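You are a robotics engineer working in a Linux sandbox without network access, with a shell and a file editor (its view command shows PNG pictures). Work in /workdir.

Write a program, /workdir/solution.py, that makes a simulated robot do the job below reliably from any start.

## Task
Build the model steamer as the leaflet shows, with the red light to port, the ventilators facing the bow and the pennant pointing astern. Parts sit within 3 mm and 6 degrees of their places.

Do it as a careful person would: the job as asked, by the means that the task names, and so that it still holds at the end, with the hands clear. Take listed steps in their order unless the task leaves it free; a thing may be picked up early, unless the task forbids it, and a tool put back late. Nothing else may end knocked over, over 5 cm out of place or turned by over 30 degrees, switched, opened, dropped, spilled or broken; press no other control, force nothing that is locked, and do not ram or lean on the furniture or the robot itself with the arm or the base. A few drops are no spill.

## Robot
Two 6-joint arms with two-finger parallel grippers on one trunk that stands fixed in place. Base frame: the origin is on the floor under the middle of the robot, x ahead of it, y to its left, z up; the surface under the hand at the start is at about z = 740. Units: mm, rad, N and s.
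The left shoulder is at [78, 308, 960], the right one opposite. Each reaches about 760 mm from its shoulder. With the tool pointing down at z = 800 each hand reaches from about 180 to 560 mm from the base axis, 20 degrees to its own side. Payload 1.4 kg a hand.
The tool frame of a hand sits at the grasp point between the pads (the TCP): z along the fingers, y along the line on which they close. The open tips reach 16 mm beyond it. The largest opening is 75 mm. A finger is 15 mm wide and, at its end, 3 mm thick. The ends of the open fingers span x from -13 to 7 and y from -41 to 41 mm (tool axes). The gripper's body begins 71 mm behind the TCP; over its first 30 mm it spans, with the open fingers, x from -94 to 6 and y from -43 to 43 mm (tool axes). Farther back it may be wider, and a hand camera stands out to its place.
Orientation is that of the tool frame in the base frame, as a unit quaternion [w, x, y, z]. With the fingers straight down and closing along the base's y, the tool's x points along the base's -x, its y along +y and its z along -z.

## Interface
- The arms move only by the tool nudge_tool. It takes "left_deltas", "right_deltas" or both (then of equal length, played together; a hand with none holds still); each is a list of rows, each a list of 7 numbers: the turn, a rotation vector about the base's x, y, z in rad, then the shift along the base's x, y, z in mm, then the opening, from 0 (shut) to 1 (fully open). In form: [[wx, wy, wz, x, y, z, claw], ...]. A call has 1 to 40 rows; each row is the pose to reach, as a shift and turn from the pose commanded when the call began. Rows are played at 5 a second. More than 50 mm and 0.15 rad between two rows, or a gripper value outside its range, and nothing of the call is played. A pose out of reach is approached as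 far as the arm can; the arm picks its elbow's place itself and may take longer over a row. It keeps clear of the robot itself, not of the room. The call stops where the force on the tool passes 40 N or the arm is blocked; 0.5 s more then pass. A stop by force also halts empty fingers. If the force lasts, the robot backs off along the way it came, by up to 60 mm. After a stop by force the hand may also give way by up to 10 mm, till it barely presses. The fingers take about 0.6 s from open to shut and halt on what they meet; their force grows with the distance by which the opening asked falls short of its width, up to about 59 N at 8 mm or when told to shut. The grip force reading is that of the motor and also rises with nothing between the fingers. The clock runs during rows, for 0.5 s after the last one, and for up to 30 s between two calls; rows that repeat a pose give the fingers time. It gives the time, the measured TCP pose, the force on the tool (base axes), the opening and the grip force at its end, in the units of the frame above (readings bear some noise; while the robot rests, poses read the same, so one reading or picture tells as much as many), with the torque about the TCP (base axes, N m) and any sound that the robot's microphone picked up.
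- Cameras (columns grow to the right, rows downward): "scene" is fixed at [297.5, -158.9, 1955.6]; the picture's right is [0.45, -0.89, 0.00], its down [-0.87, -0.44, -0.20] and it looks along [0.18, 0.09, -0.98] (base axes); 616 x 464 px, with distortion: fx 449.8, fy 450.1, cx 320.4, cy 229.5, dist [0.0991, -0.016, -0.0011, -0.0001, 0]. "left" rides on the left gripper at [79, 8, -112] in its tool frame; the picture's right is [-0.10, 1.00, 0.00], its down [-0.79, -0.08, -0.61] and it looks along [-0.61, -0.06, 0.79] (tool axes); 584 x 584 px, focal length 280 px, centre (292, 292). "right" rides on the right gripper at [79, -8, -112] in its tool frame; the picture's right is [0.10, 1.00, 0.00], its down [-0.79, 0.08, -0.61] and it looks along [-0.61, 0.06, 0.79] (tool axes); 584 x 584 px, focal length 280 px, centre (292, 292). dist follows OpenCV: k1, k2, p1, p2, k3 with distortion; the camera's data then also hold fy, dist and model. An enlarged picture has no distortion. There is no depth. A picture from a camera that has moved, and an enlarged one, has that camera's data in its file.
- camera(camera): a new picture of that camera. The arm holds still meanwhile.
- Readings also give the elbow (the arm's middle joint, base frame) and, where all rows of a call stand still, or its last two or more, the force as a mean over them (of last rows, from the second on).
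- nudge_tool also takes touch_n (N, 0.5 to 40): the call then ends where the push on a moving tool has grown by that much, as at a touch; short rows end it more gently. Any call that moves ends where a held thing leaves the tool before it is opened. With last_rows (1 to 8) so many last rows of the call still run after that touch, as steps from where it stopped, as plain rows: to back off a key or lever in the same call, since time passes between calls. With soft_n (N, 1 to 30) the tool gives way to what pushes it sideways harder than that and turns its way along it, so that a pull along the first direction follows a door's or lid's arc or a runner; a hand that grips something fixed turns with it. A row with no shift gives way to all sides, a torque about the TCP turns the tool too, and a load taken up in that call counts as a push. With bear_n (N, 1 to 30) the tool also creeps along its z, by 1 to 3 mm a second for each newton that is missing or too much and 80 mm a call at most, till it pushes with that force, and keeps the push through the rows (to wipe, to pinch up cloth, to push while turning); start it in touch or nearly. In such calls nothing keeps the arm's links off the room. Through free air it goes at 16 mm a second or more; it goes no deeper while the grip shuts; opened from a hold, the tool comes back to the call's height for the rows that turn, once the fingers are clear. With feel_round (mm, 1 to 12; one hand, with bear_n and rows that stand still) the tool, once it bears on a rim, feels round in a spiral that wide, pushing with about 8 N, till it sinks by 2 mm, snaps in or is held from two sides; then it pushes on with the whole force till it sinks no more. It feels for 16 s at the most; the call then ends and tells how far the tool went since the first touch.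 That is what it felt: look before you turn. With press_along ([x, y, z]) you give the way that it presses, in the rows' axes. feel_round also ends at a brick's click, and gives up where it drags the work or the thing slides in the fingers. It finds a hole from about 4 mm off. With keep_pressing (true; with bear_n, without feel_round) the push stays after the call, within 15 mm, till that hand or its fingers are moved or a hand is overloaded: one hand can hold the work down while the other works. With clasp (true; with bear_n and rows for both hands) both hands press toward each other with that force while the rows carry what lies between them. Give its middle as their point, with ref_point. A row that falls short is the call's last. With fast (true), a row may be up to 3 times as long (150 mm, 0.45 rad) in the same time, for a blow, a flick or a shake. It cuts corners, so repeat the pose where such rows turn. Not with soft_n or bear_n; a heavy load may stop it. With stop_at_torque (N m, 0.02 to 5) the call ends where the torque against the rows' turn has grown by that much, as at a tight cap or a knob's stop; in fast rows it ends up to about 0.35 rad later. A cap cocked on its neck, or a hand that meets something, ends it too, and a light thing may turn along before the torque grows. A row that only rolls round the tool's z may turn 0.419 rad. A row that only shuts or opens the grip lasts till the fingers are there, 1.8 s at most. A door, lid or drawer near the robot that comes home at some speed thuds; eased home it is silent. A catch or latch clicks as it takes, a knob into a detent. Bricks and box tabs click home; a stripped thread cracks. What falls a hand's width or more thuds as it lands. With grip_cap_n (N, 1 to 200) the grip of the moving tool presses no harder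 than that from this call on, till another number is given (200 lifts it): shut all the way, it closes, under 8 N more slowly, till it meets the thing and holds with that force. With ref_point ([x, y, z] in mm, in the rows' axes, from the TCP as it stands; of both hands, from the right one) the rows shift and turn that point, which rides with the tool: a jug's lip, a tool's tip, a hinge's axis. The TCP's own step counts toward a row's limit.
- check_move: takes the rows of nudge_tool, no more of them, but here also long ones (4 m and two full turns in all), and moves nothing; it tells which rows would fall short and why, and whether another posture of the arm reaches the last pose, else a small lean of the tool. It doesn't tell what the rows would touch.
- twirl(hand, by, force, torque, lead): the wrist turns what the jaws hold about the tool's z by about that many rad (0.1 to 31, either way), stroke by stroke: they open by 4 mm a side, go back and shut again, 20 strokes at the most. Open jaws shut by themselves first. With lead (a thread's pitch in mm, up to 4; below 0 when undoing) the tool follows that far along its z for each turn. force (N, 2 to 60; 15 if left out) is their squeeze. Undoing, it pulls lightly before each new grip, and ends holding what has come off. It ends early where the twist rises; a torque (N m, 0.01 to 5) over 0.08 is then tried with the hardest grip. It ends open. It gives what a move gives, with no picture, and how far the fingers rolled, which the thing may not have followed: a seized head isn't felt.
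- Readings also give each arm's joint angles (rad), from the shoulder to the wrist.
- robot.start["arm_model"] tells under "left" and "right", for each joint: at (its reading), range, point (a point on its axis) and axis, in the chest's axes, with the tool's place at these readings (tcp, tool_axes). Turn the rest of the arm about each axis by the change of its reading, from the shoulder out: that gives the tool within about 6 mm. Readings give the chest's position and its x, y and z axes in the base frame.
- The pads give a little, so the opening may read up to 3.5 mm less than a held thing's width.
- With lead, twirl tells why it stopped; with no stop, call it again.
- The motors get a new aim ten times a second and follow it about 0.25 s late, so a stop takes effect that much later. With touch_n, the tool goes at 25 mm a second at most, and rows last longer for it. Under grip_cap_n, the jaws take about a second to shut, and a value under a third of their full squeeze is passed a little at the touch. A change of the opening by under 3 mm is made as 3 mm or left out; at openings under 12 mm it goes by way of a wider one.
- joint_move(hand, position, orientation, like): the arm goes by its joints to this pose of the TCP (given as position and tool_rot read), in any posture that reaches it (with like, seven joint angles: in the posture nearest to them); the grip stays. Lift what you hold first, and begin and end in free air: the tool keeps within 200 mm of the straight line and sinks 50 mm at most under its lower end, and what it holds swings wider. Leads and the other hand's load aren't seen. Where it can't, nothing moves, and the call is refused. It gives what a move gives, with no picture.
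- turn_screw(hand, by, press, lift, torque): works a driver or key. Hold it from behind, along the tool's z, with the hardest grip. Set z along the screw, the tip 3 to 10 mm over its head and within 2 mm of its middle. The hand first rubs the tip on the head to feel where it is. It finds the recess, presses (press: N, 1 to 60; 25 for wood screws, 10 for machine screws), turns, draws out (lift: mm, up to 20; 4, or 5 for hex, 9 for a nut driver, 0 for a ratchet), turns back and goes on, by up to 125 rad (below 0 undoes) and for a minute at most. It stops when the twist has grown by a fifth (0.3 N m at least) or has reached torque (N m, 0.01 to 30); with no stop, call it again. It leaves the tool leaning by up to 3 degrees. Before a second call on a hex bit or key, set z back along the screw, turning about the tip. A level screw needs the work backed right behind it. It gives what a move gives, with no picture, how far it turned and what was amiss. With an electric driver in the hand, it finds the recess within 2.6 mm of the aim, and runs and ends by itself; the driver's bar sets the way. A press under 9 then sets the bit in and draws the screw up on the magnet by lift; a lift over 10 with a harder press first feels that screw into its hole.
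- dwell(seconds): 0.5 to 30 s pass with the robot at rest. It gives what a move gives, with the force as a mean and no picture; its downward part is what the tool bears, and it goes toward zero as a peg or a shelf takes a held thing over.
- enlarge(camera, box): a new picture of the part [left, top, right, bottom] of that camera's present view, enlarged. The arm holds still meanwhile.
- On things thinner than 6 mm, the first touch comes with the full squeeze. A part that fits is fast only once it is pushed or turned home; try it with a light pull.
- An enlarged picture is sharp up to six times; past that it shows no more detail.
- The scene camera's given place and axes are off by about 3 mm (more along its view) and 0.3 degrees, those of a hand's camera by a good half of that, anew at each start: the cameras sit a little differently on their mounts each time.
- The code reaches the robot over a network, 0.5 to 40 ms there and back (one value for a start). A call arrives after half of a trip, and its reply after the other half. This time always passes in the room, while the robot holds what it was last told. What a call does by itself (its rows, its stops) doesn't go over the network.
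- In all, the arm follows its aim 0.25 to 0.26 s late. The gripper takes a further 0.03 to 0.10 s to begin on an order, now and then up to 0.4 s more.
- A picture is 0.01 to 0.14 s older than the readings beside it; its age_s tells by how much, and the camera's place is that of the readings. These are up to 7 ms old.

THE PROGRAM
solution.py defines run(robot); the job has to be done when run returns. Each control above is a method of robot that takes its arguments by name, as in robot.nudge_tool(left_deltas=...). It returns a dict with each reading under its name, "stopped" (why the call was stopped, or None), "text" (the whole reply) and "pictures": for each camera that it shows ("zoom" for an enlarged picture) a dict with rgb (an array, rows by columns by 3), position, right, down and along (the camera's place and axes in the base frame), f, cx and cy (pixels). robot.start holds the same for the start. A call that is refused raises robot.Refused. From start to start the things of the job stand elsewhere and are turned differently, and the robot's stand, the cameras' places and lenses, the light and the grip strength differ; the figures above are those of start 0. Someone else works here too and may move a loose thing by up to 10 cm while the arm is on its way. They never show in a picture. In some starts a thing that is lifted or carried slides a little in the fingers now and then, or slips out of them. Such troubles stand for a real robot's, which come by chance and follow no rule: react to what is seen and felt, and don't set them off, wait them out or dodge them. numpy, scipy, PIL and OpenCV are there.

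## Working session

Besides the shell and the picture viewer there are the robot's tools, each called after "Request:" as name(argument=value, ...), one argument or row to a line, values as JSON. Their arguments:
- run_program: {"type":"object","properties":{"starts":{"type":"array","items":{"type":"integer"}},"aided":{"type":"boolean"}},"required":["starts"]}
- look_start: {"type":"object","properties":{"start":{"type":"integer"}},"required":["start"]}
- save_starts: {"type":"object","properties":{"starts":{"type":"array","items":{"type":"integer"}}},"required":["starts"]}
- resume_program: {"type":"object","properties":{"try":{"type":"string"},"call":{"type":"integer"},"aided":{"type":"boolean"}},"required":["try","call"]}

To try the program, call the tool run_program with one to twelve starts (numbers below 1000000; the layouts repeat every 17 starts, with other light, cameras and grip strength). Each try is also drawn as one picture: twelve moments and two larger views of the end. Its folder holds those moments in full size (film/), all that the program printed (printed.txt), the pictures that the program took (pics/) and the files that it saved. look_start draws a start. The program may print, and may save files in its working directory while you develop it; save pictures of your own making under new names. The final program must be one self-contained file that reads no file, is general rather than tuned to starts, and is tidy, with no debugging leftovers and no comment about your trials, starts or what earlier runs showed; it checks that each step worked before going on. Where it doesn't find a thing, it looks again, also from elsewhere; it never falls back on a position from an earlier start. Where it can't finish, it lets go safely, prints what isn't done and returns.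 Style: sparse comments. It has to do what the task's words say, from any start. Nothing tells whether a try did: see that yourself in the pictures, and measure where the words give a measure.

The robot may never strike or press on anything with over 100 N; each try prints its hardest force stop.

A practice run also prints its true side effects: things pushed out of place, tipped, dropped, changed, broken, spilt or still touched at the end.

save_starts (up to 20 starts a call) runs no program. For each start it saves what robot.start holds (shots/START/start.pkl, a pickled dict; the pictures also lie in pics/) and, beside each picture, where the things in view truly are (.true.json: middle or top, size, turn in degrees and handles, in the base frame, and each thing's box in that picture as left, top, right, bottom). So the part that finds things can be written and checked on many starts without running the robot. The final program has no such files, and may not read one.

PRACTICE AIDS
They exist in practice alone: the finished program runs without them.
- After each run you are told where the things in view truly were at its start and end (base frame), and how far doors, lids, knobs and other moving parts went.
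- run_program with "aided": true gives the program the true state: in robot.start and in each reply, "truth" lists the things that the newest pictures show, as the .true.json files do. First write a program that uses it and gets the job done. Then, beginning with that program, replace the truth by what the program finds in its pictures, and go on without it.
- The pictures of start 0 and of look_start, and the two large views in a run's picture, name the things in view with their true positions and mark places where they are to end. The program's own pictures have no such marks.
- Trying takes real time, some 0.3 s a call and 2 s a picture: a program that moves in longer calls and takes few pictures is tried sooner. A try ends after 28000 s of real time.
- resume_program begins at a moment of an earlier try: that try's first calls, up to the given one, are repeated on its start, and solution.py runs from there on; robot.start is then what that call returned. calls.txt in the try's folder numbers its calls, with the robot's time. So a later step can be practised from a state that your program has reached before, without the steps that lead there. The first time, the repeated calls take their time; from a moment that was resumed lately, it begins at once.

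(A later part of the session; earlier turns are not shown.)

```bash
cd /workdir && cat src/e_arm.py src/f_hand.py
```

```text
# ---------------------------------------------------------------- the arms

LOWEST = np.array([-140, -80, 27, -86, -86, -116]) * DEG
HIGHEST = np.array([140, 112, 154, 86, 86, 116]) * DEG
FRICTION = np.array([0.28, 0.95, 0.5, 0.5, 0.5, 0.4]) * DEG
SCATTER = np.array([0.13, 0.2, 0.25, 0.17, 0.13, 0.1]) * DEG
BACKLASH = 0.125 * DEG
STIFFNESS = np.array([80, 80, 80, 10, 10, 10]) * 1000.0
WRIST_TO_TCP = np.array([44.0, 0.0, 166.35])
FOREARM, CRANK = math.hypot(60, 245), math.atan2(60, 245)
OPEN = 75.0


def chain(q):
    """The tool's pose, and a point and the axis of each joint, seen from the arm's foot."""
    A = rz(q[0])
    shoulder = 20 * A[:, 0]
    elbow = shoulder + A @ ry(q[1]) @ (0, 0, 264)
    wrist = elbow + A @ ry(q[1] + q[2]) @ (-60, 0, 245)
    link = A @ ry(q[1] + q[2] + q[3])
    knuckle = wrist + 74 * link[:, 2]
    R = link @ rx(q[4]) @ rz(q[5])
    return (pose(knuckle + R @ WRIST_TO_TCP, R), np.array([np.zeros(3), shoulder, elbow, wrist, knuckle, knuckle]),
            np.array([UP, A[:, 1], A[:, 1], A[:, 1], link[:, 0], R[:, 2]]))


def unchain(T):
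    """Joint angles for an array of tool poses; nan where the arm is too short."""
    R = T[..., :3, :3]
    w = T[..., :3, 3] - R @ WRIST_TO_TCP
    swing = np.arctan2(w[..., 1], w[..., 0])
    c, s = np.cos(swing)[..., None], np.sin(swing)[..., None]
    out, across = c * R[..., 0, :] + s * R[..., 1, :], c * R[..., 1, :] - s * R[..., 0, :]
    pitch = np.arctan2(out[..., 2], R[..., 2, 2]) % (2 * math.pi)
    x, z = np.hypot(w[..., 0], w[..., 1]) - 20 - 74 * np.sin(pitch), w[..., 2] - 74 * np.cos(pitch)
    with np.errstate(invalid='ignore'):
        bend = np.arccos((x * x + z * z - 264 ** 2 - FOREARM ** 2) / (2 * 264 * FOREARM))
    lift = np.arctan2(x, z) - np.arctan2(FOREARM * np.sin(bend), 264 + FOREARM * np.cos(bend))
    return np.stack([swing, lift, bend + CRANK, pitch - lift - bend - CRANK,
                     -np.arcsin(np.clip(across[..., 2], -1, 1)), np.arctan2(across[..., 0], across[..., 1])], -1)


def leeway(q):
    """Degrees to the nearest joint limit."""
    return np.nan_to_num(np.minimum(q - LOWEST, HIGHEST - q).min(-1) / DEG, nan=-99.0)


def weight_torques(q):
    upper, fore, hand = np.sin(q[..., 1]), np.sin(q[..., 1] + q[..., 2] - CRANK), np.sin(q[..., 1:4].sum(-1))
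    return np.stack([8.2 * upper + 4.7 * fore + 1.5 * hand, 4.7 * fore + 1.5 * hand, 1.5 * hand], -1)


def tool(p, yaw=0.0, tilt=0.0):
    return pose(p, rz(yaw) @ ry(math.pi - tilt))


class Trouble(Exception):
    """A step went wrong; the job looks again and goes on from what it sees."""


class Arm:
    """One arm. It learns from its pictures how far the real hand is from where the motors say."""

    FOOT, JOINTS, SAG, MOUNT, PLAY, SLACK = (slice(a, b) for a, b in ((0, 6), (6, 12), (12, 15), (15, 21), (21, 27), (27, 30)))
    DOUBT = np.r_[[0.6 * DEG] * 3, 10, 10, 8, np.array([1, 1, 1.2, 3.5, 3, 3.5]) * DEG, np.array([0.03, 0.07, 0.25]) * DEG,
                  [0.2 * DEG] * 3, [1.7] * 3, np.array([0.13, 0.06, 0.06, 0.1, 0.13, 0.1]) * DEG, [0.35] * 3]

    def __init__(self, robot, hand, gripper):
        self.robot, self.hand, self.gripper, self.side = robot, hand, gripper, 1.0 if hand == 'left' else -1.0
        self.foot = pose((60, 300 * self.side, 960))
        self.error, self.cov = np.zeros(30), np.diag(self.DOUBT ** 2)
        self.error[self.SAG] = np.array([0.05, 0.1, 0.65]) * DEG
        self.q, self.lost, self.bias, self.mate = None, 0.0, np.zeros(6), None
        self.read(robot.start)
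        first = robot.start['pictures'][hand]
        self.mount = inv(self.foot @ chain(self.q)[0]) @ camera_pose(first)
        self.f, self.size = first['f'], len(first['rgb'])
        self.aim, self.claw, self.squeeze, self.fingers_found = self.q.copy(), 1.0, 200, False
        self.held, self.grasp, self.grip, self.grip_doubt, self.in_step = None, None, None, None, False

    def read(self, reply):
        j, s = reply[self.hand + '_joint angles'], -self.side
        q = np.array([s * j[0], j[1], j[3], j[4], s * (j[5] - math.pi / 2), s * j[6]])
        w, *xyz = reply[self.hand + '_tool_rot']
        told = pose(reply[self.hand + '_position'], Rotation.from_quat([*xyz, w]).as_matrix())
        self.width = float(reply[self.hand + '_grip_width'])
        T, points, axes = chain(q)
        J, W = np.c_[axes, np.cross(axes, T[:3, 3] - points)].T, spread(0.05, 0.08)
        q = q + np.linalg.solve(J.T @ W @ J + np.eye(6) / (0.04 * DEG) ** 2, J.T @ W @ gap(self.foot @ T, told))
        if self.q is not None:
            moved = np.abs(q - self.q)
            self.lost = np.clip(self.lost - 0.9 * (q[0] - self.q[0]), -BACKLASH, BACKLASH)
            keep = np.ones(30)
            keep[self.PLAY] = np.exp(-moved / (1.0 * DEG) - moved.max() / (30 * DEG))
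            keep[self.SLACK] = math.exp(-moved.max() / (10 * DEG))
            self.error *= keep
            self.cov = self.cov * np.outer(keep, keep) + np.diag(self.DOUBT ** 2 * (1 - keep ** 2))
        self.q, self.oriented, self.twin = q, False, None

    def onlooker(self):
        """A copy that finds itself in its pictures without teaching the arm; it lasts until the arm moves."""
        if self.twin is None:
            self.twin = copy.copy(self)
            self.twin.error, self.twin.cov = self.error.copy(), self.cov + np.diag(self.DOUBT ** 2) / 36
        return self.twin

    def bent(self, q):
        out = self.error[self.JOINTS] + self.error[self.PLAY] + 0 * q
        out[..., 0] += self.lost
        out[..., 1:4] += weight_torques(q) * self.error[self.SAG]
        return out

    def base(self):
        e = self.error
        return pose(self.foot[:3, 3] + e[3:6] + e[self.SLACK], rotmat(e[:3]))

    def pose(self, q=None):
        q = self.q if q is None else q
        return self.base() @ chain(q + self.bent(q))[0]

    def eye(self):
        e = self.error[self.MOUNT]
        return twist(e, self.mount[:3, 3]) @ self.mount

    def solve(self, T):
        q = unchain(inv(self.base()) @ T)
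        return q - self.bent(q - self.error[self.JOINTS])

    def jacobian(self, point, q=None):
        q = self.q if q is None else q
        base = self.base()
        _, points, axes = chain(q + self.bent(q))
        axes = axes @ base[:3, :3].T
        return np.c_[axes, np.cross(axes, point - apply(base, points))].T

    def limb(self, q):
        """For each row of joint angles, points along the underside of the wrist and the forearm."""
        q = q + self.bent(q)
        upper, fore, link = (np.stack([np.sin(a), np.cos(a)], -1) for a in (q[:, 1], q[:, 1:3].sum(1) - CRANK, q[:, 1:4].sum(1)))
        wrist = 264 * upper + FOREARM * fore + (20, 0)
        line = np.stack([wrist + 74 * link, wrist + 37 * link, *[wrist - k * fore for k in (0, 35, 70, 110)]], 1)
        c, s = np.cos(q[:, :1]), np.sin(q[:, :1])
        return apply(self.base(), np.concatenate([np.stack([c * line[..., 0] - s * y, s * line[..., 0] + c * y, line[..., 1] - 42], -1)
                                                  for y in (-22, 22)], 1))

    def sensitivity(self, point, with_arm=True):
        """How each unknown error turns the camera about a point and shifts it there."""
        T, J = self.pose(), self.jacobian(point)
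        R, lens = T[:3, :3], apply(T, self.mount[:3, 3])
        H = np.zeros((6, 30))
        H[:3, 15:18], H[3:, 15:18], H[3:, 18:21] = R, np.cross(R.T, point - lens).T, R
        if with_arm:
            H[:3, :3], H[3:, :3] = np.eye(3), np.cross(np.eye(3), point - self.foot[:3, 3]).T
            H[3:, 3:6] = H[3:, self.SLACK] = np.eye(3)
            H[:, self.JOINTS] = H[:, self.PLAY] = J
            H[:, self.SAG] = J[:, 1:4] * weight_torques(self.q)
        return H

    def learn(self, camera, pivot, info, with_arm=True):
        """Takes in where the camera was found, from evidence of that weight about the pivot."""
        H = self.sensitivity(pivot, with_arm)
        S, gain = H @ self.cov @ H.T, self.cov @ H.T
        before = self.pose()
        for _ in range(3):
            now = (self.pose() if with_arm else before) @ self.eye()
            self.error += gain @ np.linalg.solve(S, motion(camera @ inv(now), pivot))
        self.cov -= gain @ np.linalg.solve(info @ S + np.eye(6), info) @ gain.T
        self.cov = (self.cov + self.cov.T) / 2

    def camera(self):
        return self.pose() @ self.eye()

    def doubt(self, pivot, with_arm=True):
        H = self.sensitivity(pivot, with_arm)
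        return H @ self.cov @ H.T

    def play(self, path, opening=None, **options):
        """Commands a row of joint angles after another."""
        if opening is not None:
            self.claw = min(1.0, max(0.0, opening / OPEN))
        for first in range(0, len(path), 40):
            some, origin = path[first:first + 40], chain(self.aim)[0]
            rows = [[*gap(origin, chain(q)[0]).tolist(), self.claw] for q in some]
            reply = self.robot.nudge_tool(**{self.hand + '_deltas': rows}, **options)
            self.read(reply)
            self.aim = np.array(some[-1])
            if reply['stopped'] or np.abs(self.q - self.aim).max() > 10 * DEG:
                self.aim, self.in_step = self.q.copy(), False
                raise Trouble(f"the arm stopped short: {reply['stopped']}")
            if self.held and self.width < 2.5:
                raise Trouble('the part has left the fingers')

    def jump(self, q):
        """Goes to joint angles by an absolute order, which also tells what the arm is aiming at."""
        T = self.foot @ chain(q)[0]
        x, y, z, w = Rotation.from_matrix(T[:3, :3]).as_quat().tolist()
        s = -self.side
        like = [float(a) for a in (s * q[0], q[1], 0, q[2], q[3], s * q[4] + math.pi / 2, s * q[5])]
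        with contextlib.suppress(self.robot.Refused):
            self.read(self.robot.joint_move(hand=self.hand, position=T[:3, 3].tolist(), orientation=[w, x, y, z], like=like))
            self.aim, self.in_step = np.array(q), True

    def rows(self, via, step):
        """Splits a path in joint space into rows of about step mm."""
        path, last = [], via[0]
        for q in via[1:]:
            move = gap(chain(last)[0], chain(q)[0])
            n = int(max(norm(move[3:]) / step, norm(move[:3]) / (0.003 * step), np.abs(q - last).max() / (0.003 * step))) + 1
            path += [last + (q - last) * (i + 1) / n for i in range(n)]
            last = q
        return path

    def leaning(self, via, step):
        """Rows through joint angles that lean into each joint's friction on the way."""
        path = np.array([self.q, *self.rows([self.q, *via], step)])
        lean = FRICTION * np.clip(np.diff(path, axis=0) / (0.04 * DEG), -1, 1)
        return [self.q + lean[0], *(path[1:] + lean)]

    def follow(self, via, step=35.0, opening=None, free=True):
        """Moves through joint angles; in free air it learns how far the joints come to rest from their aim."""
        ahead = self.leaning(via, step)
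        self.bias *= math.exp(-norm(via[-1] - self.q) / (40 * DEG))
        self.play(self.rows([self.aim, *([*ahead, ahead[-1], via[-1]] - self.bias)], 47.0), opening)
        miss = (self.q - via[-1]) * free
        self.bias = np.clip(self.bias + 0.7 * (miss - np.clip(miss, -SCATTER / 2, SCATTER / 2)), -1.5 * DEG, 1.5 * DEG)

    def glide(self, T, step=8.0):
        """Moves the tool along a straight line, as far as it reaches."""
        start = self.pose()
        move = gap(start, T)
        n = int(norm(move[3:]) / 10) + 1
        via = self.solve(np.array([twist(move * (i + 1) / n, start[:3, 3]) @ start for i in range(n)]))
        via = list(itertools.takewhile(lambda q: leeway(q) > min(-4, leeway(self.q) - 1), via))
        if via:
            self.follow(via, step)

    def lowered(self, depth):
        """The joint angles that lower the tool by the shoulder alone; friction holds the other joints where they are."""
        return self.q - np.eye(6)[1] * depth / self.jacobian(self.pose()[:3, 3])[5, 1]

    def press(self, q, point, force, stir):
        """Moves to joint angles, presses down there at a point while stirring sideways (both in N), and eases off."""
        ahead = self.leaning([q], 2.5)
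        give = self.jacobian(point, q)[3:].T / STIFFNESS[:, None]
        loads = [-UP * force * k for k in (0, 0.4, 0.8)] + [rz(k * math.pi / 3) @ (stir, 0, -force) for k in range(7)]
        way = [*ahead, *[ahead[-1] + give @ load for load in (*loads, loads[2])], q]
        self.play(self.rows([self.aim, *(way - self.bias)], 47.0))

    def trim(self, offset, T, weight, tries):
        """Brings the frame at offset from the tool to the pose T, by as few joints as will do, until the weighted error is below one."""
        for tried in range(tries):
            now = self.pose() @ offset
            miss, J = weight @ gap(now, T), weight @ self.jacobian(now[:3, 3])
            if norm(miss) < 1 + 0.12 * tried:
                return
            options = []
            for count in range(1, 7):
                for joints in map(list, itertools.combinations(range(6), count)):
                    A, dq = J[:, joints], np.zeros(6)
                    dq[joints] = np.linalg.solve(A.T @ A + np.eye(count) / (2 * DEG) ** 2, A.T @ miss)
                    scatter = norm(A, axis=0) * np.hypot(SCATTER[joints], 0.15 * dq[joints])
                    blocked = leeway(self.q + dq) < min(0, leeway(self.q))
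                    options.append((norm(miss - J @ dq) ** 2 + norm(scatter) ** 2 + 1e3 * blocked, dq))
            dq = min(options, key=lambda option: option[0])[1]
            dq *= min(1, 3 * DEG / np.abs(dq).max())
            dq[0] += (self.lost + math.copysign(BACKLASH, dq[0])) * bool(dq[0])
            self.follow([self.q + dq], 8.0)

    def picture(self, data):
        return self.mount_picture(Picture(data))

    def mount_picture(self, pic):
        pic.T = self.camera()
        mate = inv(pic.T) @ self.mate.pose()
        pic.hand = [*self.gripper.bodies(inv(self.eye()), self.width, 1.2),
                    *self.gripper.bodies(mate, self.mate.width, 1.8)[:2], (self.gripper.body, mate, 4.0)]
        return pic

    def shoot(self):
        return self.picture(self.robot.camera(camera=self.hand)['pictures'][self.hand])

    def enlarge(self, centre, half):
        half = min(max(half, self.size / 12), self.size / 2)
        centre = np.clip(centre, half, self.size - half)
        box = [int(round(v)) for v in (*(centre - half), *(centre + half))]
        return self.picture(self.robot.enlarge(camera=self.hand, box=box)['pictures']['zoom'])

    def zoom(self, point, radius):
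        x, y, depth = apply(inv(self.camera()), point)
        return self.enlarge(self.size / 2 + self.f * np.array([x, y]) / depth, self.f * radius / depth)


# ---------------------------------------------------------------- the hand, free space and grasps


class Hand:
    """The gripper's shape in tool axes."""

    def __init__(self):
        rings = [[(x, y, z) for x in (front, back) for y in (0, thick)] for z, front, back, thick in
                 ((16, 6.2, -5.3, 2.8), (1.6, 7.2, -18, 4.7), (-13.4, 8.2, -27.3, 6.7), (-40, 11, -44, 14.4))]
        blade = [np.array(a + b) for a, b in zip(rings, rings[1:])]
        root = [(x, y, z) for x, z, thick in ((11, -57, 19.5), (-60, -57, 19.5), (-60, -31, 13)) for y in (0, thick)]
        solids = [*blade[:2], np.array(rings[2] + root), box(-92, -58, 0, 24, -60, -41)]
        self.fingers, self.blades = ([Shape([(s * (1, side, 1), 'dark') for s in some], step) for side in (1, -1)]
                                     for some, step in ((solids, 1.2), (blade, 0.5)))
        for shape in self.blades:
            shape.length[(np.abs(shape.along[:, 2]) < 0.05) & (shape.edge[:, 2] < 15)] = 0
        palm = [(box(-94, 6, -43, 43, -101, -57), 'dark'), (rod(31, -200, -101, -44, 0, 12), 'dark')]
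        self.palm = Shape(palm, 2.5)
        self.body = Shape([*palm, (box(70, 102, -24, 24, -138, -106), 'dark'), (box(-14, 72, -12, 12, -132, -116), 'dark')], 2.5)
        finger = np.vstack([self.fingers[0].points, self.fingers[0].edge, self.fingers[0].skin])
        low = finger[:, 2] > -8
        self.tip = thinned(finger[low], 3.0)
        self.finger = np.vstack([self.tip, thinned(finger[~low], 8.0)])
        self.rest = thinned(np.vstack([self.body.points, self.body.edge, self.body.skin]), 14.0)

    def points(self, width):
        finger = self.finger + (0, width / 2, 0)
        return np.vstack([finger, finger * (1, -1, 1), self.rest])

    def corners(self, width):
        finger = self.fingers[0].points + (0, width / 2, 0)
        return np.vstack([finger, finger * (1, -1, 1), self.body.points])

    def from_trunk(self, Ts):
        """How far the hand, at each pose, stays ahead of the space that the robot keeps free around itself."""
        return (Ts[:, 0, :3] @ self.body.points.T).min(1) + Ts[:, 0, 3] - 150 + np.maximum(np.abs(Ts[:, 1, 3]) - 420, 0)

    def bodies(self, T, width, margin=0.0):
        fingers = [(f, T @ pose((0, s * width / 2, 0)), margin) for f, s in zip(self.fingers, (1, -1))]
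        return [*fingers, (self.palm, T, margin)]

    @staticmethod
    def pad_depth(x, z):
        """How far inside the outline of a finger a point lies."""
        return np.minimum(np.minimum(7.2 - x - 0.07 * z, 16 - z),
                          np.minimum(0.75 * (x + 5.3) - 0.66 * (z - 16), 0.85 * (x + 18) - 0.53 * (z - 1.6)))


class Room:
    """The heights of all that stands on the table, also swollen by several margins."""

    CELL, CORNER, SIZE = 1.5, np.array([60.0, -800.0]), (720, 1066)
    SWELL = (0, 1, 2, 3, 5, 8, 13)

    def __init__(self, bodies, seated=None):
        """Whatever a seated (shape, pose) slides over is left out."""
        heights = np.full(self.SIZE, MAT_TOP - MAT_THICK, np.float32)
        for shape, T in bodies:
            for points, planes in zip(shape.solids, shape.planes):
                self.add(heights, apply(T, points), planes @ inv(T))
        if seated:
            shape, T = seated
            covered = np.zeros(self.SIZE, np.float32)
            self.add(covered, apply(T, shape.solids[0]), shape.planes[0] @ inv(T))
            heights[covered > 0] = np.minimum(heights[covered > 0], T[2, 3])
        self.heights, self.levels = heights, []
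        for more in np.diff((0, *self.SWELL)):
            y, x = np.mgrid[-more:more + 1, -more:more + 1]
            heights = cv2.dilate(heights, (np.hypot(x, y) < more + 0.5).astype(np.uint8))
            self.levels.append(heights.ravel())

    def add(self, heights, points, planes):
        low = np.clip((points[:, :2].min(0) - self.CORNER) / self.CELL - 1, 0, self.SIZE).astype(int)
        high = np.clip((points[:, :2].max(0) - self.CORNER) / self.CELL + 2, 0, self.SIZE).astype(int)
        x, y = (self.CORNER[k] + self.CELL * np.arange(low[k], high[k]) for k in (0, 1))
        top, bottom = np.full((len(x), len(y)), points[:, 2].max()), -np.inf
        for a, b, c, d in planes:
            z = (0.4 * math.hypot(a, b) - d - a * x[:, None] - b * y) / (c if abs(c) > 1e-4 else 1e-4)
            top, bottom = (np.minimum(top, z), bottom) if c > -1e-4 else (top, np.maximum(bottom, z))
        patch = heights[low[0]:high[0], low[1]:high[1]]
        patch[:] = np.maximum(patch, np.where(top >= bottom, top, 0))

    def cells(self, P):
        i = np.clip((P[..., 0] - self.CORNER[0]) / self.CELL + 0.5, 0, self.SIZE[0] - 1).astype(np.int32)
        j = np.clip((P[..., 1] - self.CORNER[1]) / self.CELL + 0.5, 0, self.SIZE[1] - 1).astype(np.int32)
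        return i * self.SIZE[1] + j

    def hit(self, eye, ray, above):
        """Where a ray first comes within a height of what stands below it."""
        P = eye + np.outer(np.arange(40, 900, 1.5), unit(ray))
        below = P[:, 2] < self.heights.ravel()[self.cells(P)] + above
        return P[below.argmax() if below.any() else -1]

    def above(self, P):
        """For each set of points, their least height above whatever stands near them."""
        return (P[..., 2] - self.levels[-1][self.cells(P)]).min(-1)

    def clearance(self, Ts, points, steep=1.0):
        """The free margin around points carried at each pose, up to 19.5 mm; room beneath counts steep times."""
        out = np.empty(len(Ts))
        points = points.astype(np.float32)
        for first in range(0, len(Ts), 200):
            T = Ts[first:first + 200].astype(np.float32)
            P = points @ T[:, :3, :3].transpose(0, 2, 1) + T[:, None, :3, 3]
            cells = self.cells(P)
            out[first:first + 200] = np.max([np.minimum(max(n * self.CELL, 0.5), steep * (P[..., 2] - level[cells]).min(1))
                                             for n, level in zip(self.SWELL, self.levels)], 0)
        return out


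class Grasps:
    """Ways to pinch a part: the tool's poses in the part's axes, the widths, and a cost for flimsiness."""

    def __init__(self, found):
        self.T, self.width, self.cost = (np.array(column) for column in zip(*found))

    def only(self, chosen):
        return Grasps(zip(self.T[chosen], self.width[chosen], self.cost[chosen]))


def judge_pinch(P, mass_centre, hand, most_skew):
    """The middle, the width and the cost of pinching points P, given in tool axes; None if that is unsound."""
    depth = hand.pad_depth(P[:, 0], P[:, 2])
    inner, near = P[depth > 0.3], P[depth > -2.2]
    if len(inner) < 10:
        return None
    low, high = inner[:, 1].min(), inner[:, 1].max()
    middle, width = (low + high) / 2, high - low
    beyond = max(low - near[:, 1].min(), near[:, 1].max() - high)
    if beyond > 1.8 or width < 4:
        return None
    one, other = inner[inner[:, 1] < low + 0.5][:, ::2], inner[inner[:, 1] > high - 0.5][:, ::2]
    skew = norm(np.maximum(np.maximum(one.min(0) - other.max(0), other.min(0) - one.max(0)), 0)) / width
    behind = P[P[:, 2] < -36][::3] - (0, middle, 0)
    if skew > most_skew or len(behind) and hand.body.distance(behind, 6.0).min() < 6:
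        return None
    patch = norm(one.std(0)) + norm(other.std(0))
    contact = (one.mean(0) + other.mean(0)) / 2
    overhang, margin = norm(contact - mass_centre[::2]), hand.pad_depth(*contact)
    return middle, width, (6 * skew + (3 + overhang / 8) / (1 + patch) + 4 * max(0, 1 - margin / 4.5) + beyond
                           + max(0, width - 60) / 6)


def pinches(kind, hand, turns, anchors, up):
    """For each turn of the hand (with its cost and the skew that it may have): the soundest pinch, and sound ones that keep the hand far off."""
    pad_spots = np.array([(0.5, 0, 12), (-4, 0, 10), (0, 0, 8), (-9, 0, 4), (-1.5, 0, 3), (-4, 0, -2), (2.8, 0, 12), (3, 0, 6)])
    surface = thinned(np.vstack([kind.shape.edge, kind.shape.skin]), max(0.8, kind.shape.radius / 45))
    found = []
    for R, extra, most_skew in turns:
        turned, sound = surface @ R, []
        for anchor in anchors @ R:
            close = turned[(norm((turned - anchor)[:, ::2], axis=1) < 45) | (turned[:, 2] < anchor[2] - 30)]
            for origin in anchor - pad_spots:
                grasp = judge_pinch(close - origin, kind.mass_centre @ R - origin, hand, most_skew)
                if grasp and grasp[1] < kind.widest:
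                    sound.append((pose(R @ (origin + (0, grasp[0], 0)), R), grasp[1], grasp[2] + extra))
        likings = [(0, 0, 0), 0.15 * up, 0.8 * up, 3 * up, -0.3 * R[:, 2], -0.5 * up * np.sign(R[:, 2] @ up)] if sound else []
        found += [sound[i] for i in {np.argmin([cost - T[:3, 3] @ liking for T, _, cost in sound]) for liking in likings}]
    return found


def find_grasps(kind, hand):
    """Pinches across the part's sides."""
    pitches = [*range(-168, -100, 12), *range(-96, 97, 6), *range(108, 181, 12)]
    turns = [(rz(turn * DEG) @ rx(lean * DEG) @ ry(math.pi - pitch * DEG), abs(lean) / 4 + (lean / 14) ** 2, 0.3 if lean else 0.1)
             for turn, lean, pitch in itertools.product(kind.pinch_turns, kind.leans, pitches) if not lean or -40 < pitch < 80]
    return pinches(kind, hand, turns, kind.pinch_at, UP)


def rough_grasps(kind, hand, T):
    """Level pinches from all sides of a part that has fallen over; it may turn as the fingers shut."""
    turns = [(T[:3, :3].T @ tool((0, 0, 0), yaw * DEG, pitch * DEG)[:3, :3], 4.0, 0.75)
             for yaw in range(0, 360, 10) for pitch in range(-24, 55, 12)]
    return pinches(kind, hand, turns, np.array([kind.mass_centre, kind.shape.centre + 1.2 * T[2, :3]]), T[2, :3])
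```

```bash
cd /workdir && cat src/h_find.py src/i_search.py src/l_job.py
```

```text
# ---------------------------------------------------------------- finding the ship and the parts


def level(T, z):
    return pose((*T[:2, 3], z), rz(yaw_of(T)))


def find_ship(site, pics):
    """The ship's pose from the green board in pictures of the scene camera, and that camera's true pose."""
    x, y = np.mgrid[100:1100:3.0, -800:800:3.0]
    green = np.zeros(x.shape, np.uint8)
    for pic in pics:
        uv = pic.project(np.dstack([x, y, np.full_like(x, MAT_TOP)]))[0]
        r, g, b = (pic.sample(uv) * pic.inside(uv)[..., None]).transpose(2, 0, 1)
        green |= cv2.morphologyEx(((g > 1.17 * r + 2) & (g > 1.03 * b)).astype(np.uint8), cv2.MORPH_OPEN, np.ones((4, 4)))
    size = (round((MAT[1] - MAT[0]) / 3), round((MAT[3] - MAT[2]) / 3))
    guesses = []
    for angle in range(0, 180, 2):
        turn = cv2.getRotationMatrix2D((x.shape[1] / 2, x.shape[0] / 2), angle, 1) + [[0, 0, 50], [0, 0, 150]]
        turned = cv2.warpAffine(green.astype(np.float32), turn, (x.shape[1] + 100, x.shape[0] + 300))
        score = sum(cv2.boxFilter(turned, -1, (size[0] + k, size[1] + k), normalize=False) for k in (-6, -3, 0))
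        _, most, _, at = cv2.minMaxLoc(score)
        column, row = cv2.invertAffineTransform(turn) @ (*at, 1)
        guesses.append((most, pose((100 + 3 * row, -800 + 3 * column, MAT_TOP), rz((90 - angle) * DEG))))
    middle = max(guesses, key=lambda guess: guess[0])[1]
    fits = []
    for turn, shift in itertools.product((0, math.pi), (0, -15, 15)):
        T = middle @ pose(R=rz(turn)) @ pose((shift, -(MAT[2] + MAT[3]) / 2, 0))
        fit = align(pics, [(site.slipway, T)], T[:3, 3], spread((0.3, 0.3, 3), (15, 15, 5)), [(site.belly, T, 0.0)], 20)
        fits.append((fit.support, fit.move @ T))
    support, seen = max(fits, key=lambda fit: fit[0])
    ship = level(seen, MAT_TOP)
    return ship, ship @ inv(seen) @ pics[0].T, support


def view_centre(site, pic):
    """The point of the ship or the table that the middle of a picture shows."""
    ray, eye = unit(pic.rays(pic.size * (0.5, 0.35))), pic.T[:3, 3]
    return eye + ray * np.clip((eye[2] - MAT_TOP - 40) / max(-ray[2], 0.1), 100, 500)


def sight(arm, pics, bodies, pivot, own, blockers, reach=3.0, start=None, **care):
    """Fits bodies, themselves doubtful by own, to an arm's pictures."""
    return align(pics, bodies, pivot, np.linalg.inv(arm.doubt(pivot) + own), blockers, reach, start, **care)


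def accept(arm, pics, fit, pivot, own):
    """Shares out a fitted motion between the arm's belief and the bodies; gives the bodies' share."""
    doubt, before = arm.doubt(pivot), arm.camera()
    share = doubt @ np.linalg.solve(doubt + own, motion(fit.move, pivot))
    arm.learn(inv(twist(share, pivot)) @ before, pivot, np.linalg.solve(np.eye(6) + fit.info @ own, fit.info))
    for pic in pics:
        arm.mount_picture(pic)
    return arm.camera() @ inv(before) @ fit.move


def vague(turn, shift, R=np.eye(3)):
    return np.linalg.inv(spread(turn, shift, R))


def hunt(arm, pic, bodies, pivot, own, blockers):
    """Fits bodies to a picture from many beginnings."""
    doubt, wrist, rng = arm.doubt(pivot), apply(arm.pose(), -WRIST_TO_TCP), np.random.default_rng(0)

    def best_of(starts, *others):
        fits = [sight(arm, [pic], bodies, pivot, own, blockers, 14 * norm(pivot - pic.T[:3, 3]) / pic.f, x) for x in starts]
        return max([*fits, *others], key=lambda fit: fit.support * fit.count ** 0.25)
    turns = best_turns(pic, bodies, wrist, blockers, min(12, 2.5 * math.sqrt(np.trace(doubt[:3, :3])) / DEG))
    fit = best_of([None, *[motion(twist(np.r_[w, 0, 0, 0], wrist), pivot) for w in turns]])
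    for tries in range(10):
        if fit.support < 0.62 or not tries:
            scatter = np.linalg.solve(np.eye(6) + doubt @ fit.info / 1500, doubt)
            fit = best_of(rng.multivariate_normal(motion(fit.move, pivot), (scatter + scatter.T) / 2, 4), fit)
    return fit


def orient(site, arm, pics):
    """Tells the arm where it is from the ship in its pictures, the widest first."""
    pivot, own = view_centre(site, pics[0]), vague(0.05, 0.15)
    bodies, blockers = site.fixtures(), site.blockers(fixtures=False)
    pixel = norm(pivot - pics[0].T[:3, 3]) / pics[0].f

    def fitted(lost):
        fit = (hunt(arm, pics[0], bodies, pivot, own, blockers) if lost
               else sight(arm, pics[:1], bodies, pivot, own, blockers, 12 * pixel))
        fit = sight(arm, pics, bodies, pivot, own, blockers, 3 * pixel, motion(fit.move, pivot))
        x = motion(fit.move, pivot)
        return fit, x @ np.linalg.solve(arm.doubt(pivot) + own, x)
    fit, surprise = fitted(np.trace(arm.doubt(pivot)[:3, :3]) > (1.2 * DEG) ** 2)
    if fit.count > 40 and (fit.support < 0.52 or surprise > 40):
        kept = arm.cov
        arm.cov = kept + np.diag(np.r_[arm.DOUBT[:15] ** 2 / 6, np.zeros(15)])
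        again = fitted(True)
        note('  lost?', round(fit.support, 2), round(surprise), round(again[0].support, 2))  #D
        if again[0].support > max(0.55, fit.support + (0.06 if surprise < 40 else -0.02)):
            fit, surprise = again
        else:
            arm.cov = kept
    good = fit.count > 40 and fit.support > (0.35 if surprise < 25 else 0.55)
    mark('orient', support=fit.support, count=fit.count, surprise=surprise, good=good)  #D
    note('  orient', round(fit.support, 2), fit.count, round(surprise), good) if surprise > 25 or not good and fit.count > 40 else 0  #D
    if good:
        accept(arm, pics, fit, pivot, own)
    arm.oriented = good


def find_fingers(site, arm, pics):
    """Tells the arm how its camera sits, from the open fingers in its pictures."""
    T = arm.pose()
    bodies = [(blade, T @ pose((-0.9, side * (arm.width / 2 + 0.2), -0.6))) for blade, side in zip(site.hand.blades, (1, -1))]
    prior = np.linalg.inv(arm.doubt(T[:3, 3], False))
    for pic in pics:
        pic.hand = []
    fit = align(pics[:1], bodies, T[:3, 3], prior, reach=4.5)
    fit = align(pics, bodies, T[:3, 3], prior, reach=1.2, start=motion(fit.move, T[:3, 3]))
    if fit.support > 0.3:
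        info = np.linalg.solve(np.eye(6) + fit.info @ vague(0.4, 0.3), fit.info)
        arm.learn(inv(fit.move) @ pics[0].T, T[:3, 3], info, False)
    for pic in pics:
        arm.mount_picture(pic)
    note('fingers', arm.hand, round(fit.support, 2), arm.error[arm.MOUNT][3:])  #D
    return fit.support > 0.3


# ---------------------------------------------------------------- searching for the parts


SHADES = [np.arange(-1.4, 1.9, 0.03), np.arange(-1.7, 0.9, 0.03), np.arange(2.3, 5.62, 0.08)]


def colour_odds():
    """For each colour, its odds against the bare table or mat at every shade: first off the table, then on it."""
    like = np.array([-0.5 * sum(((axis - m) / v).astype(np.float32) ** 2 for axis, m, v in zip(np.ix_(*SHADES), mean, vary)).ravel()
                     - math.log(np.prod(vary)) for mean, vary in COLOURS.values()])
    bare = np.maximum(like[[-4, -3, -1]].max(0), 0.5)
    return np.hstack([(np.clip(like - np.maximum(bare, like[-2] - glare), -3, 3) * 40).astype(np.int8) for glare in (20, 1)])


class View:
    """A picture, what hid the table in it, and the shade of each pixel."""

    HIDDEN, ELSEWHERE, ON_TABLE, ON_MAT = range(4)

    def __init__(self, site, pic):
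        self.pic, self.odds = pic, site.odds
        self.scale = pic.f / norm(view_centre(site, pic) - pic.T[:3, 3])
        self.open = np.ones(pic.size[::-1], np.uint8)
        self.paint(apply(site.ship, box(*TABLE, -10, -10)), self.ON_TABLE)
        self.paint(apply(site.ship, box(*MAT, 0, 0)), self.ON_MAT)
        self.cover([(site.belly, site.ship), (site.easel, site.ship), (site.ship_parts, site.ship)], self.ELSEWHERE)
        self.cover([body[:2] for body in pic.fingers()])
        logs = np.log(pic.rgb + np.float32(6))
        feature = np.dstack([logs[..., 0] - logs[..., 1], logs[..., 2] - logs[..., 1], logs.mean(2)])
        casts = np.vstack([np.zeros((300, 3)), *[feature[::6, ::6][self.open[::6, ::6] == where] - COLOURS[colour][0]
                                                 for where, colour in ((self.ON_TABLE, 'wood'), (self.ON_MAT, 'mat'))]])
        feature -= np.clip(np.median(casts[norm(casts[:, :2], axis=1) < 0.17], 0), -0.15, 0.15).astype(np.float32)
        bins = [np.round((feature[..., k] - axis[0]) / (axis[1] - axis[0])).astype(int) for k, axis in enumerate(SHADES)]
        self.shade = np.ravel_multi_index([self.open == self.ON_TABLE, *bins], (2, *map(len, SHADES)), 'clip').astype(np.int32)

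    def paint(self, points, value):
        depth = (points - self.pic.T[:3, 3]) @ self.pic.T[:3, 2] - 20
        cut = [(points[i] * depth[j] - points[j] * depth[i]) / (depth[j] - depth[i])
               for i in np.flatnonzero(depth <= 0) for j in np.flatnonzero(depth > 0)]
        points = np.array([*points[depth > 0], *cut])
        if len(points) > 2:
            corners = cv2.convexHull(np.round(self.pic.project(points)[0]).astype(np.int32))
            cv2.fillConvexPoly(self.open, corners, value)
            cv2.polylines(self.open, [corners], True, value, 3)

    def cover(self, bodies, value=HIDDEN):
        for shape, T in bodies:
            for points in shape.solids:
                self.paint(apply(T, points), value)

    def match(self, shape, Ts, chosen):
        """For each pose: the pixels that speak for it less those against, the open pixels, and all its pixels."""
        pic = self.pic
        R = Ts[:, :3, :3].transpose(0, 2, 1)
        P = shape.skin[chosen] @ R + Ts[:, None, :3, 3]
        uv, depth = pic.project(P)
        facing = ((pic.T[:3, 3] - P) * (shape.skin_normal[chosen] @ R)).sum(2)
        area = np.maximum(facing, 0) * pic.f ** 2 / np.maximum(depth, 30) ** 3
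        u, v = np.clip(uv + 0.5, 0, pic.size - 1).astype(int).transpose(2, 0, 1)
        seen = area * pic.inside(uv, 0) * (self.open[v, u] != self.HIDDEN)
        return (seen * self.odds[shape.skin_colour[chosen], self.shade[v, u]]).sum(1) / 120, seen.sum(1), area.sum(1)

    def seeds(self, kind):
        """Pixels around which the kind's colours gather, and how strongly."""
        shape = kind.shape
        shares = np.bincount(shape.skin_colour, 1.2 + shape.skin_normal[:, 2])
        shares = shares / shares.sum()
        blur = self.scale * np.sort(shape.high - shape.low)[1:].mean() / 3.5
        shrink = max(1, int(blur / 2.5))
        found = 0
        for colour in np.flatnonzero(shares > 0.04):
            dense = cv2.blur(np.maximum(self.odds[colour][self.shade], 0) * (self.open >= self.ON_TABLE) / np.float32(120), (shrink, shrink))
            near, far = (cv2.GaussianBlur(dense[::shrink, ::shrink], (0, 0), k * blur / shrink) for k in (1, 3))
            found = found + np.sqrt(shares[colour] * np.clip(near - 0.7 * far, 0, shares[colour]))
        peaks = np.argwhere((found >= cv2.dilate(found, np.ones((9, 9)))) & (found > 0.22))
        return [(found[v, u], np.array([u, v]) * shrink) for v, u in peaks]


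def best_views(views, shape, T, count):
    """The views that show most of a body, each from another place."""
    seen = [view.match(shape, T[None], slice(0, 200))[1:] for view in views]
    chosen = []
    for i in np.argsort([-part[0] ** 2 / max(whole[0], 1e-6) for part, whole in seen]):
        fresh = all(view.pic.f != views[i].pic.f or norm(view.pic.T - views[i].pic.T) > 5 for view in chosen)
        if fresh and len(chosen) < count and seen[i][0][0] > 0.4 * seen[i][1][0] > 0:
            chosen.append(views[i])
    return chosen


def laid(kind, Rs, places, ground):
    """Poses with these turns, the middle over these places, lowered onto the ground."""
    Ts = np.tile(np.eye(4), (len(Rs), 1, 1))
    Ts[:, :3, :3] = Rs
    Ts[:, :2, 3] = places - (Rs @ kind.shape.centre)[:, :2]
    P = kind.rim @ Rs.transpose(0, 2, 1) + Ts[:, None, :3, 3]
    Ts[:, 2, 3] = (ground.heights.ravel()[ground.cells(P)] - P[..., 2]).max(1)
    return Ts


def guesses(site, views, kind, place, ray, ground):
    """For each way of lying, the poses near a line of sight in which the kind's colours match the views best."""
    shape, yaws = kind.shape, [rz(a * DEG) for a in range(0, 360, 15)]
    groups = [[R @ rest[:3, :3] for R in yaws[:1 if kind.round and abs(rest[2, 2]) > 0.99 else None]] for rest in kind.rests]
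    x, y, _ = apply(inv(site.ship), place)
    for distance, outward in ((x - MAT[0], 180), (MAT[1] - x, 0), (y - MAT[2], -90), (MAT[3] - y, 90)):
        if abs(distance) < shape.radius:
            turn = site.ship[:3, :3] @ rz(outward * DEG)
            steepest = min(30 * DEG, 16 / shape.radius)
            groups += [[turn @ ry(k * steepest) @ turn.T @ R for R in groups[0]] for k in (0.5, 1)]
    views = best_views(views, shape, pose(place - shape.centre), 2)
    step, found = 0.22 * shape.radius, []
    grid = np.array(list(itertools.product((-2, -1, 0, 1, 2), repeat=2))) * step
    moves = np.array(list(itertools.product((-1, 0, 1), repeat=3)))
    for Rs in groups if views else []:
        height = apply(laid(kind, np.array(Rs[:1]), place[:2], ground)[0], shape.centre)[2]
        middle = place + ray * (height - place[2]) / ray[2]
        Rs, places = np.repeat(Rs, len(grid), 0), np.tile(middle[:2] + grid, (len(Rs), 1))
        for size, keep, samples in ((0.5, 6, 80), (0.3, 4, 250), (0.2, 3, 400), (0.1, 3, 400), (0, 2, 400)):
            Ts = laid(kind, Rs, places, ground)
            scores = sum(view.match(shape, Ts, slice(0, samples))[0] for view in views)
            best = []
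            for i in np.argsort(-scores)[:150]:
                if len(best) < keep and not (best and kind.apart(Ts[i], Ts[best]).min() < 0.4 * shape.radius):
                    best.append(i)
            spins = np.array([rz(m * size * 15 * DEG) for m in moves[:, 2]])
            Rs, places = (spins @ Rs[best, None]).reshape(-1, 3, 3), (places[best, None] + moves[:, :2] * size * step).reshape(-1, 2)
        found += [(scores[i] + 1e9 * (not found), Ts[i]) for i in best]
    return [T for score, T in sorted(found, key=lambda guess: -guess[0])[:7] if score > 0]


class Find:
    """A pose of a part, refined on the views, and how well they bear it out."""

    def __init__(self, site, views, name, T):
        shape = site.kinds[name].shape
        self.name, self.score, self.sure, self.T = name, -np.inf, False, T
        views, blockers = best_views(views, shape, T, 3), site.blockers()
        if not views:
            return
        middle = apply(T, shape.centre)
        self.T = align([view.pic for view in views], [(shape, T)], middle, spread((4, 4, 10), (4, 4, 1.5)), blockers,
                       np.clip(shape.radius / 5, 3.5, 9), most=150, finest=3 / views[0].scale).move @ T
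        sums = []
        for view in views:
            fit = align([view.pic], [(shape, self.T)], middle, spread(0.3, 0.7), blockers, 0, most=150, finest=max(0.5, 2.5 / view.scale))
            eye, T = view.pic.T[:3, 3], fit.move @ self.T
            own = np.flatnonzero(unhidden(eye, apply(T, shape.skin[:400]), [(shape, T, 0.0)]))
            shown = own[unhidden(eye, apply(T, shape.skin[own]), blockers)]
            areas = np.r_[view.match(shape, T[None], shown)[:2]], view.match(shape, T[None], own)[2]
            sums.append([*np.r_[areas] * shape.patch * max(1, len(shape.skin) / 400), fit.count * fit.support, fit.count])
        good, seen, whole, hits, count = np.array(sums).T
        self.colour, self.support = good.sum() / max(seen.sum(), 1), hits.sum() / max(count.sum(), 1)
        self.score = (good.sum() + 0.3 * seen.sum()) * self.support * (1 + 0.25 * self.T[2, 2])
        self.sure = self.colour > 0.1 and self.support > 0.45 and (seen / np.maximum(whole, 1)).max() > 0.55


def candidates(site, views, name, ground):
    kind = site.kinds[name]
    starts, tried = [], []
    if name in RACK_HOLES:
        starts += [site.ship @ pose(RACK_HOLES[name], rz(a * DEG)) for a in range(0, 360, 360 if kind.round else 45)]
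    seeds = [(strength * view.scale ** 0.15, view, uv) for view in views for strength, uv in view.seeds(kind)]
    for _, view, uv in sorted(seeds, key=lambda seed: -seed[0]):
        ray = view.pic.rays(uv)
        place = ground.hit(view.pic.T[:3, 3], ray, min(kind.shape.centre[2], 20))
        if len(tried) < 4 and all(norm(place - other) > 0.7 * kind.shape.radius + 5 for other in tried):
            tried.append(place)
            starts += guesses(site, views, kind, place, ray, ground)
    return [find for find in (Find(site, views, name, T) for T in starts) if find.sure]


def discover(site, views, names):
    """Finds parts of these names in the views, the most evident first; adds them to the site."""
    names = list(names)
    ground = site.room(surveyed=True)
    for view in views:
        view.cover([(p.shape, p.T) for p in site.lying()])
    for wanted in (BIG, set(names), set(names)):
        finds = [find for name in set(names) & set(wanted) for find in candidates(site, views, name, ground)]
        while finds:
            best = max(finds, key=lambda find: find.score)
            part = Part(best.name, site.kinds[best.name], best.T)
            part.find = best
            site.parts.append(part)
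            names.remove(best.name)
            for view in views:
                view.cover([(part.shape, part.T)])
            finds = [find for find in finds if find is not best and find.name in names]
            near = [norm(find.T[:3, 3] - part.T[:3, 3]) < 2 * part.shape.radius + 60 for find in finds]
            finds = [Find(site, views, find.name, find.T) if again else find for find, again in zip(finds, near)]
            finds = [find for find in finds if find.sure]
    return names


# ---------------------------------------------------------------- the job


def scene_views(site):
    """Views of the fixed camera with both arms out of the way; the first call also finds the ship."""
    for arm in site.arms:
        site.park(arm)
    whole = Picture(site.robot.camera(camera='scene')['pictures']['scene'])
    if site.ship is None:
        ship, camera, support = find_ship(site, [whole])
        note('ship', ship[:3, 3], round(yaw_of(ship) / DEG, 1), round(support, 2))  #D
        if support < 0.2:
            raise Trouble('the hull is not in sight')
        site.ship, site.scene = ship, camera @ inv(whole.T)
    whole.T, pics = site.scene @ whole.T, []
    for X in (-380, -20, 340):
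        uv = whole.project(apply(site.ship, box(X - 200, X + 200, -300, 200, 0, 30)))[0]
        half = np.minimum(0.44 * (np.ptp(uv, axis=0) / whole.size).max(), 0.5) * whole.size
        centre = np.clip((uv.min(0) + uv.max(0)) / 2, half, whole.size - half)
        reply = site.robot.enlarge(camera='scene', box=[int(v) for v in (*(centre - half), *(centre + half))])
        pics.append(Picture(reply['pictures']['zoom']))
    fit = align(pics, [(shape, T) for shape, T in site.fixtures()], site.ship[:3, 3], spread(1, 8), [(site.belly, site.ship, 0.0)], 6)
    site.scene = inv(fit.move) @ site.scene if fit.support > 0.3 else site.scene
    for pic in pics:
        pic.T = site.scene @ pic.T
    return [View(site, pic) for pic in pics]


def hand_views(site, arm, place, distance, tilt, turn=0):
    """Views of a hand's camera over a place in the ship's axes."""
    room = site.room()
    try:
        site.travel(arm, site.viewpoint(arm, apply(site.ship, place), distance, room, tilt, turn), room, OPEN)
    except (Trouble, site.robot.Refused):
        return []
    pics = [arm.shoot(), *[arm.enlarge(np.array([u, 0.25]) * arm.size, arm.size / 4) for u in (0.27, 0.73)]]
    if not arm.fingers_found:
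        arm.fingers_found = find_fingers(site, arm, [pics[0], arm.zoom(arm.pose()[:3, 3], 52)])
        for pic in pics:
            arm.mount_picture(pic)
    orient(site, arm, pics)
    return [View(site, pic) for pic in pics]


def missing(site):
    names = [row[0] for row in LEAFLET]
    for part in site.parts:
        names.remove(part.name)
    return names


def survey(site):
    """Looks over the whole table, by turns from two sets of places, and finds the loose parts anew."""
    site.surveys += 1
    views = scene_views(site)
    spots = [((-110, -170, 0), 380, 0, 0), ((-380, -190, 0), 380, 0, 0), ((-370, 60, 0), 380, 15, 0), ((-60, 0, 85), 300, 45, 25)]
    if site.surveys % 2 == 0:
        spots = [((-60, -210, 0), 300, 15, -30), ((-270, -220, 0), 300, 10, 30), ((-460, -150, 0), 300, 10, -30),
                 ((-330, 90, 0), 320, 30, -30), ((-480, 70, 0), 320, 25, 20), ((-110, 30, 85), 300, 20, 0)]
    for arm in site.arms:
        for (X, Y, Z), distance, tilt, turn in spots:
            views += hand_views(site, arm, (X * arm.side, Y, Z), distance, tilt, turn * arm.side)
        site.park(arm)
    site.parts, site.mislaid = [part for part in site.parts if part.step is not None], []
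    discover(site, views, missing(site))
    site.surveyed = True
    note('survey: missing', missing(site)); survey_truth(site)  #D


def look_around(site, place):
    """Looks for missing parts near a place, from two sides."""
    X, Y, Z = apply(inv(site.ship), place)
    arm, views = site.arms[0 if place[1] > 0 else 1], []
    site.park(arm.mate)
    for distance, tilt, turn in ((330, 10, 0), (280, 30, 35 * arm.side), (280, 30, -35 * arm.side)):
        views += hand_views(site, arm, (X, Y, min(max(Z - 20, 0), 85)), distance, tilt, turn)
        if not discover(site, views, missing(site)):
            break
    note('look_around: missing', missing(site))  #D


def search(site):
    """Looks for parts where things went missing, else everywhere."""
    if site.mislaid:
        look_around(site, site.mislaid.pop())
    elif site.surveys < 8:
        survey(site)


def mislay(site, part):
    site.parts.remove(part)
    site.mislaid.append(part.middle())


def steady(site):
    """After a trouble: notes a part that has left the fingers, and lifts one that is still held."""
    for arm in site.arms:
        part = arm.held
        if part:
            part.T, part.refusals = arm.pose() @ arm.grip, part.refusals + 1
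            with contextlib.suppress(Trouble, site.robot.Refused):
                arm.play([arm.aim] * 3, 0)
                arm.glide(shifted(arm.pose(), UP * (lead_of(site, part) + 10)))
            if arm.width < 2.5:
                mislay(site, part)
                arm.held = None


def attempt(site, action, *arguments):
    """Tells whether an action went through."""
    try:
        action(site, *arguments)
        return True
    except (Trouble, site.robot.Refused, ValueError) as trouble:
        note('TROUBLE', site.robot.n, trouble if not isinstance(trouble, ValueError) else traceback.format_exc())  #D
        steady(site)
        return False


def next_move(site, step):
    """The cheapest first move of a step, or one that clears the way for it."""
    parts = [part for part in site.parts if part.name == LEAFLET[step][0] and part.step is None]
    moves = [move for move in (plan(site, part, step) for part in parts) if move]
    if moves:
        return min(moves, key=lambda move: move.cost)
    for part in parts:
        others = [p for p in site.parts if p.step is None and p is not part]
        for other in sorted(others, key=lambda p: norm(p.middle() - part.middle()) - p.shape.radius)[:3]:
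            move = norm(other.middle() - part.middle()) < other.shape.radius + 110 and plan_aside(site, other, part.middle())
            if move:
                return move
    return next(filter(None, (plan_aside(site, part, part.middle()) for part in parts)), None)


def next_move_in_hand(site, arm, step, move):
    """The move for a held part: the one begun if it still does, else a new way to its seat, else one to set it down."""
    part = arm.held
    move = move and part.refusals < 2 and revised(site, move)
    if not move:
        site.failed[part.name].append(arm.grasp)
    wanted = step is not None and part.name == LEAFLET[step][0] and part.refusals < 2
    return move or wanted and plan(site, part, step) or plan_aside(site, part)


def carry_out(site, move, step):
    site.park(move.arm.mate, watching=True)
    note('STEP', step, 'n', site.robot.n, 'hold' if move.arm.held else 'pick', describe(site, move))  #D
    place(site, move) if move.arm.held else pick(site, move, step)


def done(site, step):
    return any(part.step == step for part in site.parts)


def do_step(site, step):
    """Tries until the step's part is seen on its seat."""
    name, move, unplanned = LEAFLET[step][0], None, 0
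    site.stopovers[name], site.failed[name] = 0, []
    for _ in range(30):
        holder = next((arm for arm in site.arms if arm.held), None)
        loose = [part for part in site.parts if part.name == name and part.step is None]
        if done(site, step) or unplanned > 2:
            break
        if not holder and not loose:
            attempt(site, search)
            continue
        move = next_move_in_hand(site, holder, step, move) if holder else next_move(site, step)
        if move is None:
            note('NO PLAN', name)  #D
            unplanned += 1
            for part in [] if holder else loose:
                mislay(site, part)
        elif not attempt(site, carry_out, move, step) and not holder:
            site.failed[move.part.name].append(move.grasp)


def inspect(site, arm):
    """Looks over one half of the steamer; a part that is plainly off its seat counts as loose again."""
    room = site.room()
    site.park(arm.mate, watching=True)
    site.travel(arm, site.viewpoint(arm, apply(site.ship, (-70 * arm.side, 0, 130)), 260, room, 25), room, OPEN)
    for part in site.parts:
        mine = (site.ship[1, 3] - part.T[1, 3]) * arm.side < 0
        if mine and part.step is not None and all(row[1] != part.name and part.step for row in LEAFLET):
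            T, fit, off = measure(site, arm, part, part.step)
            if fit.count > 30 and (fit.support < 0.25 or fit.support > 0.5 and off > 1.2):
                note('INSPECT: off', part.name)  #D
                part.T, part.step = fit.move @ T, None


def build(site):
    """Takes the leaflet's stages in their order, and none before the last one is whole."""
    for stage in STAGES:
        for step in 2 * stage:
            do_step(site, step)
        if not all(done(site, step) for step in stage):
            return


def clear_hands(site):
    for arm in site.arms:
        for _ in range(6):
            move = arm.held and plan_aside(site, arm.held)
            if move:
                attempt(site, place, move)
        attempt(site, Site.park, arm)


def run(robot):
    site = Site(robot)
    if any(attempt(site, survey) for _ in range(3)):
        build(site)
        if not any(arm.held for arm in site.arms):
            for arm in site.arms:
                attempt(site, inspect, arm)
            build(site)
        clear_hands(site)
    undone = [row[0] for step, row in enumerate(LEAFLET) if not done(site, step)]
    print('Not in place: ' + ', '.join(undone) if undone else 'The steamer is built.')
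```

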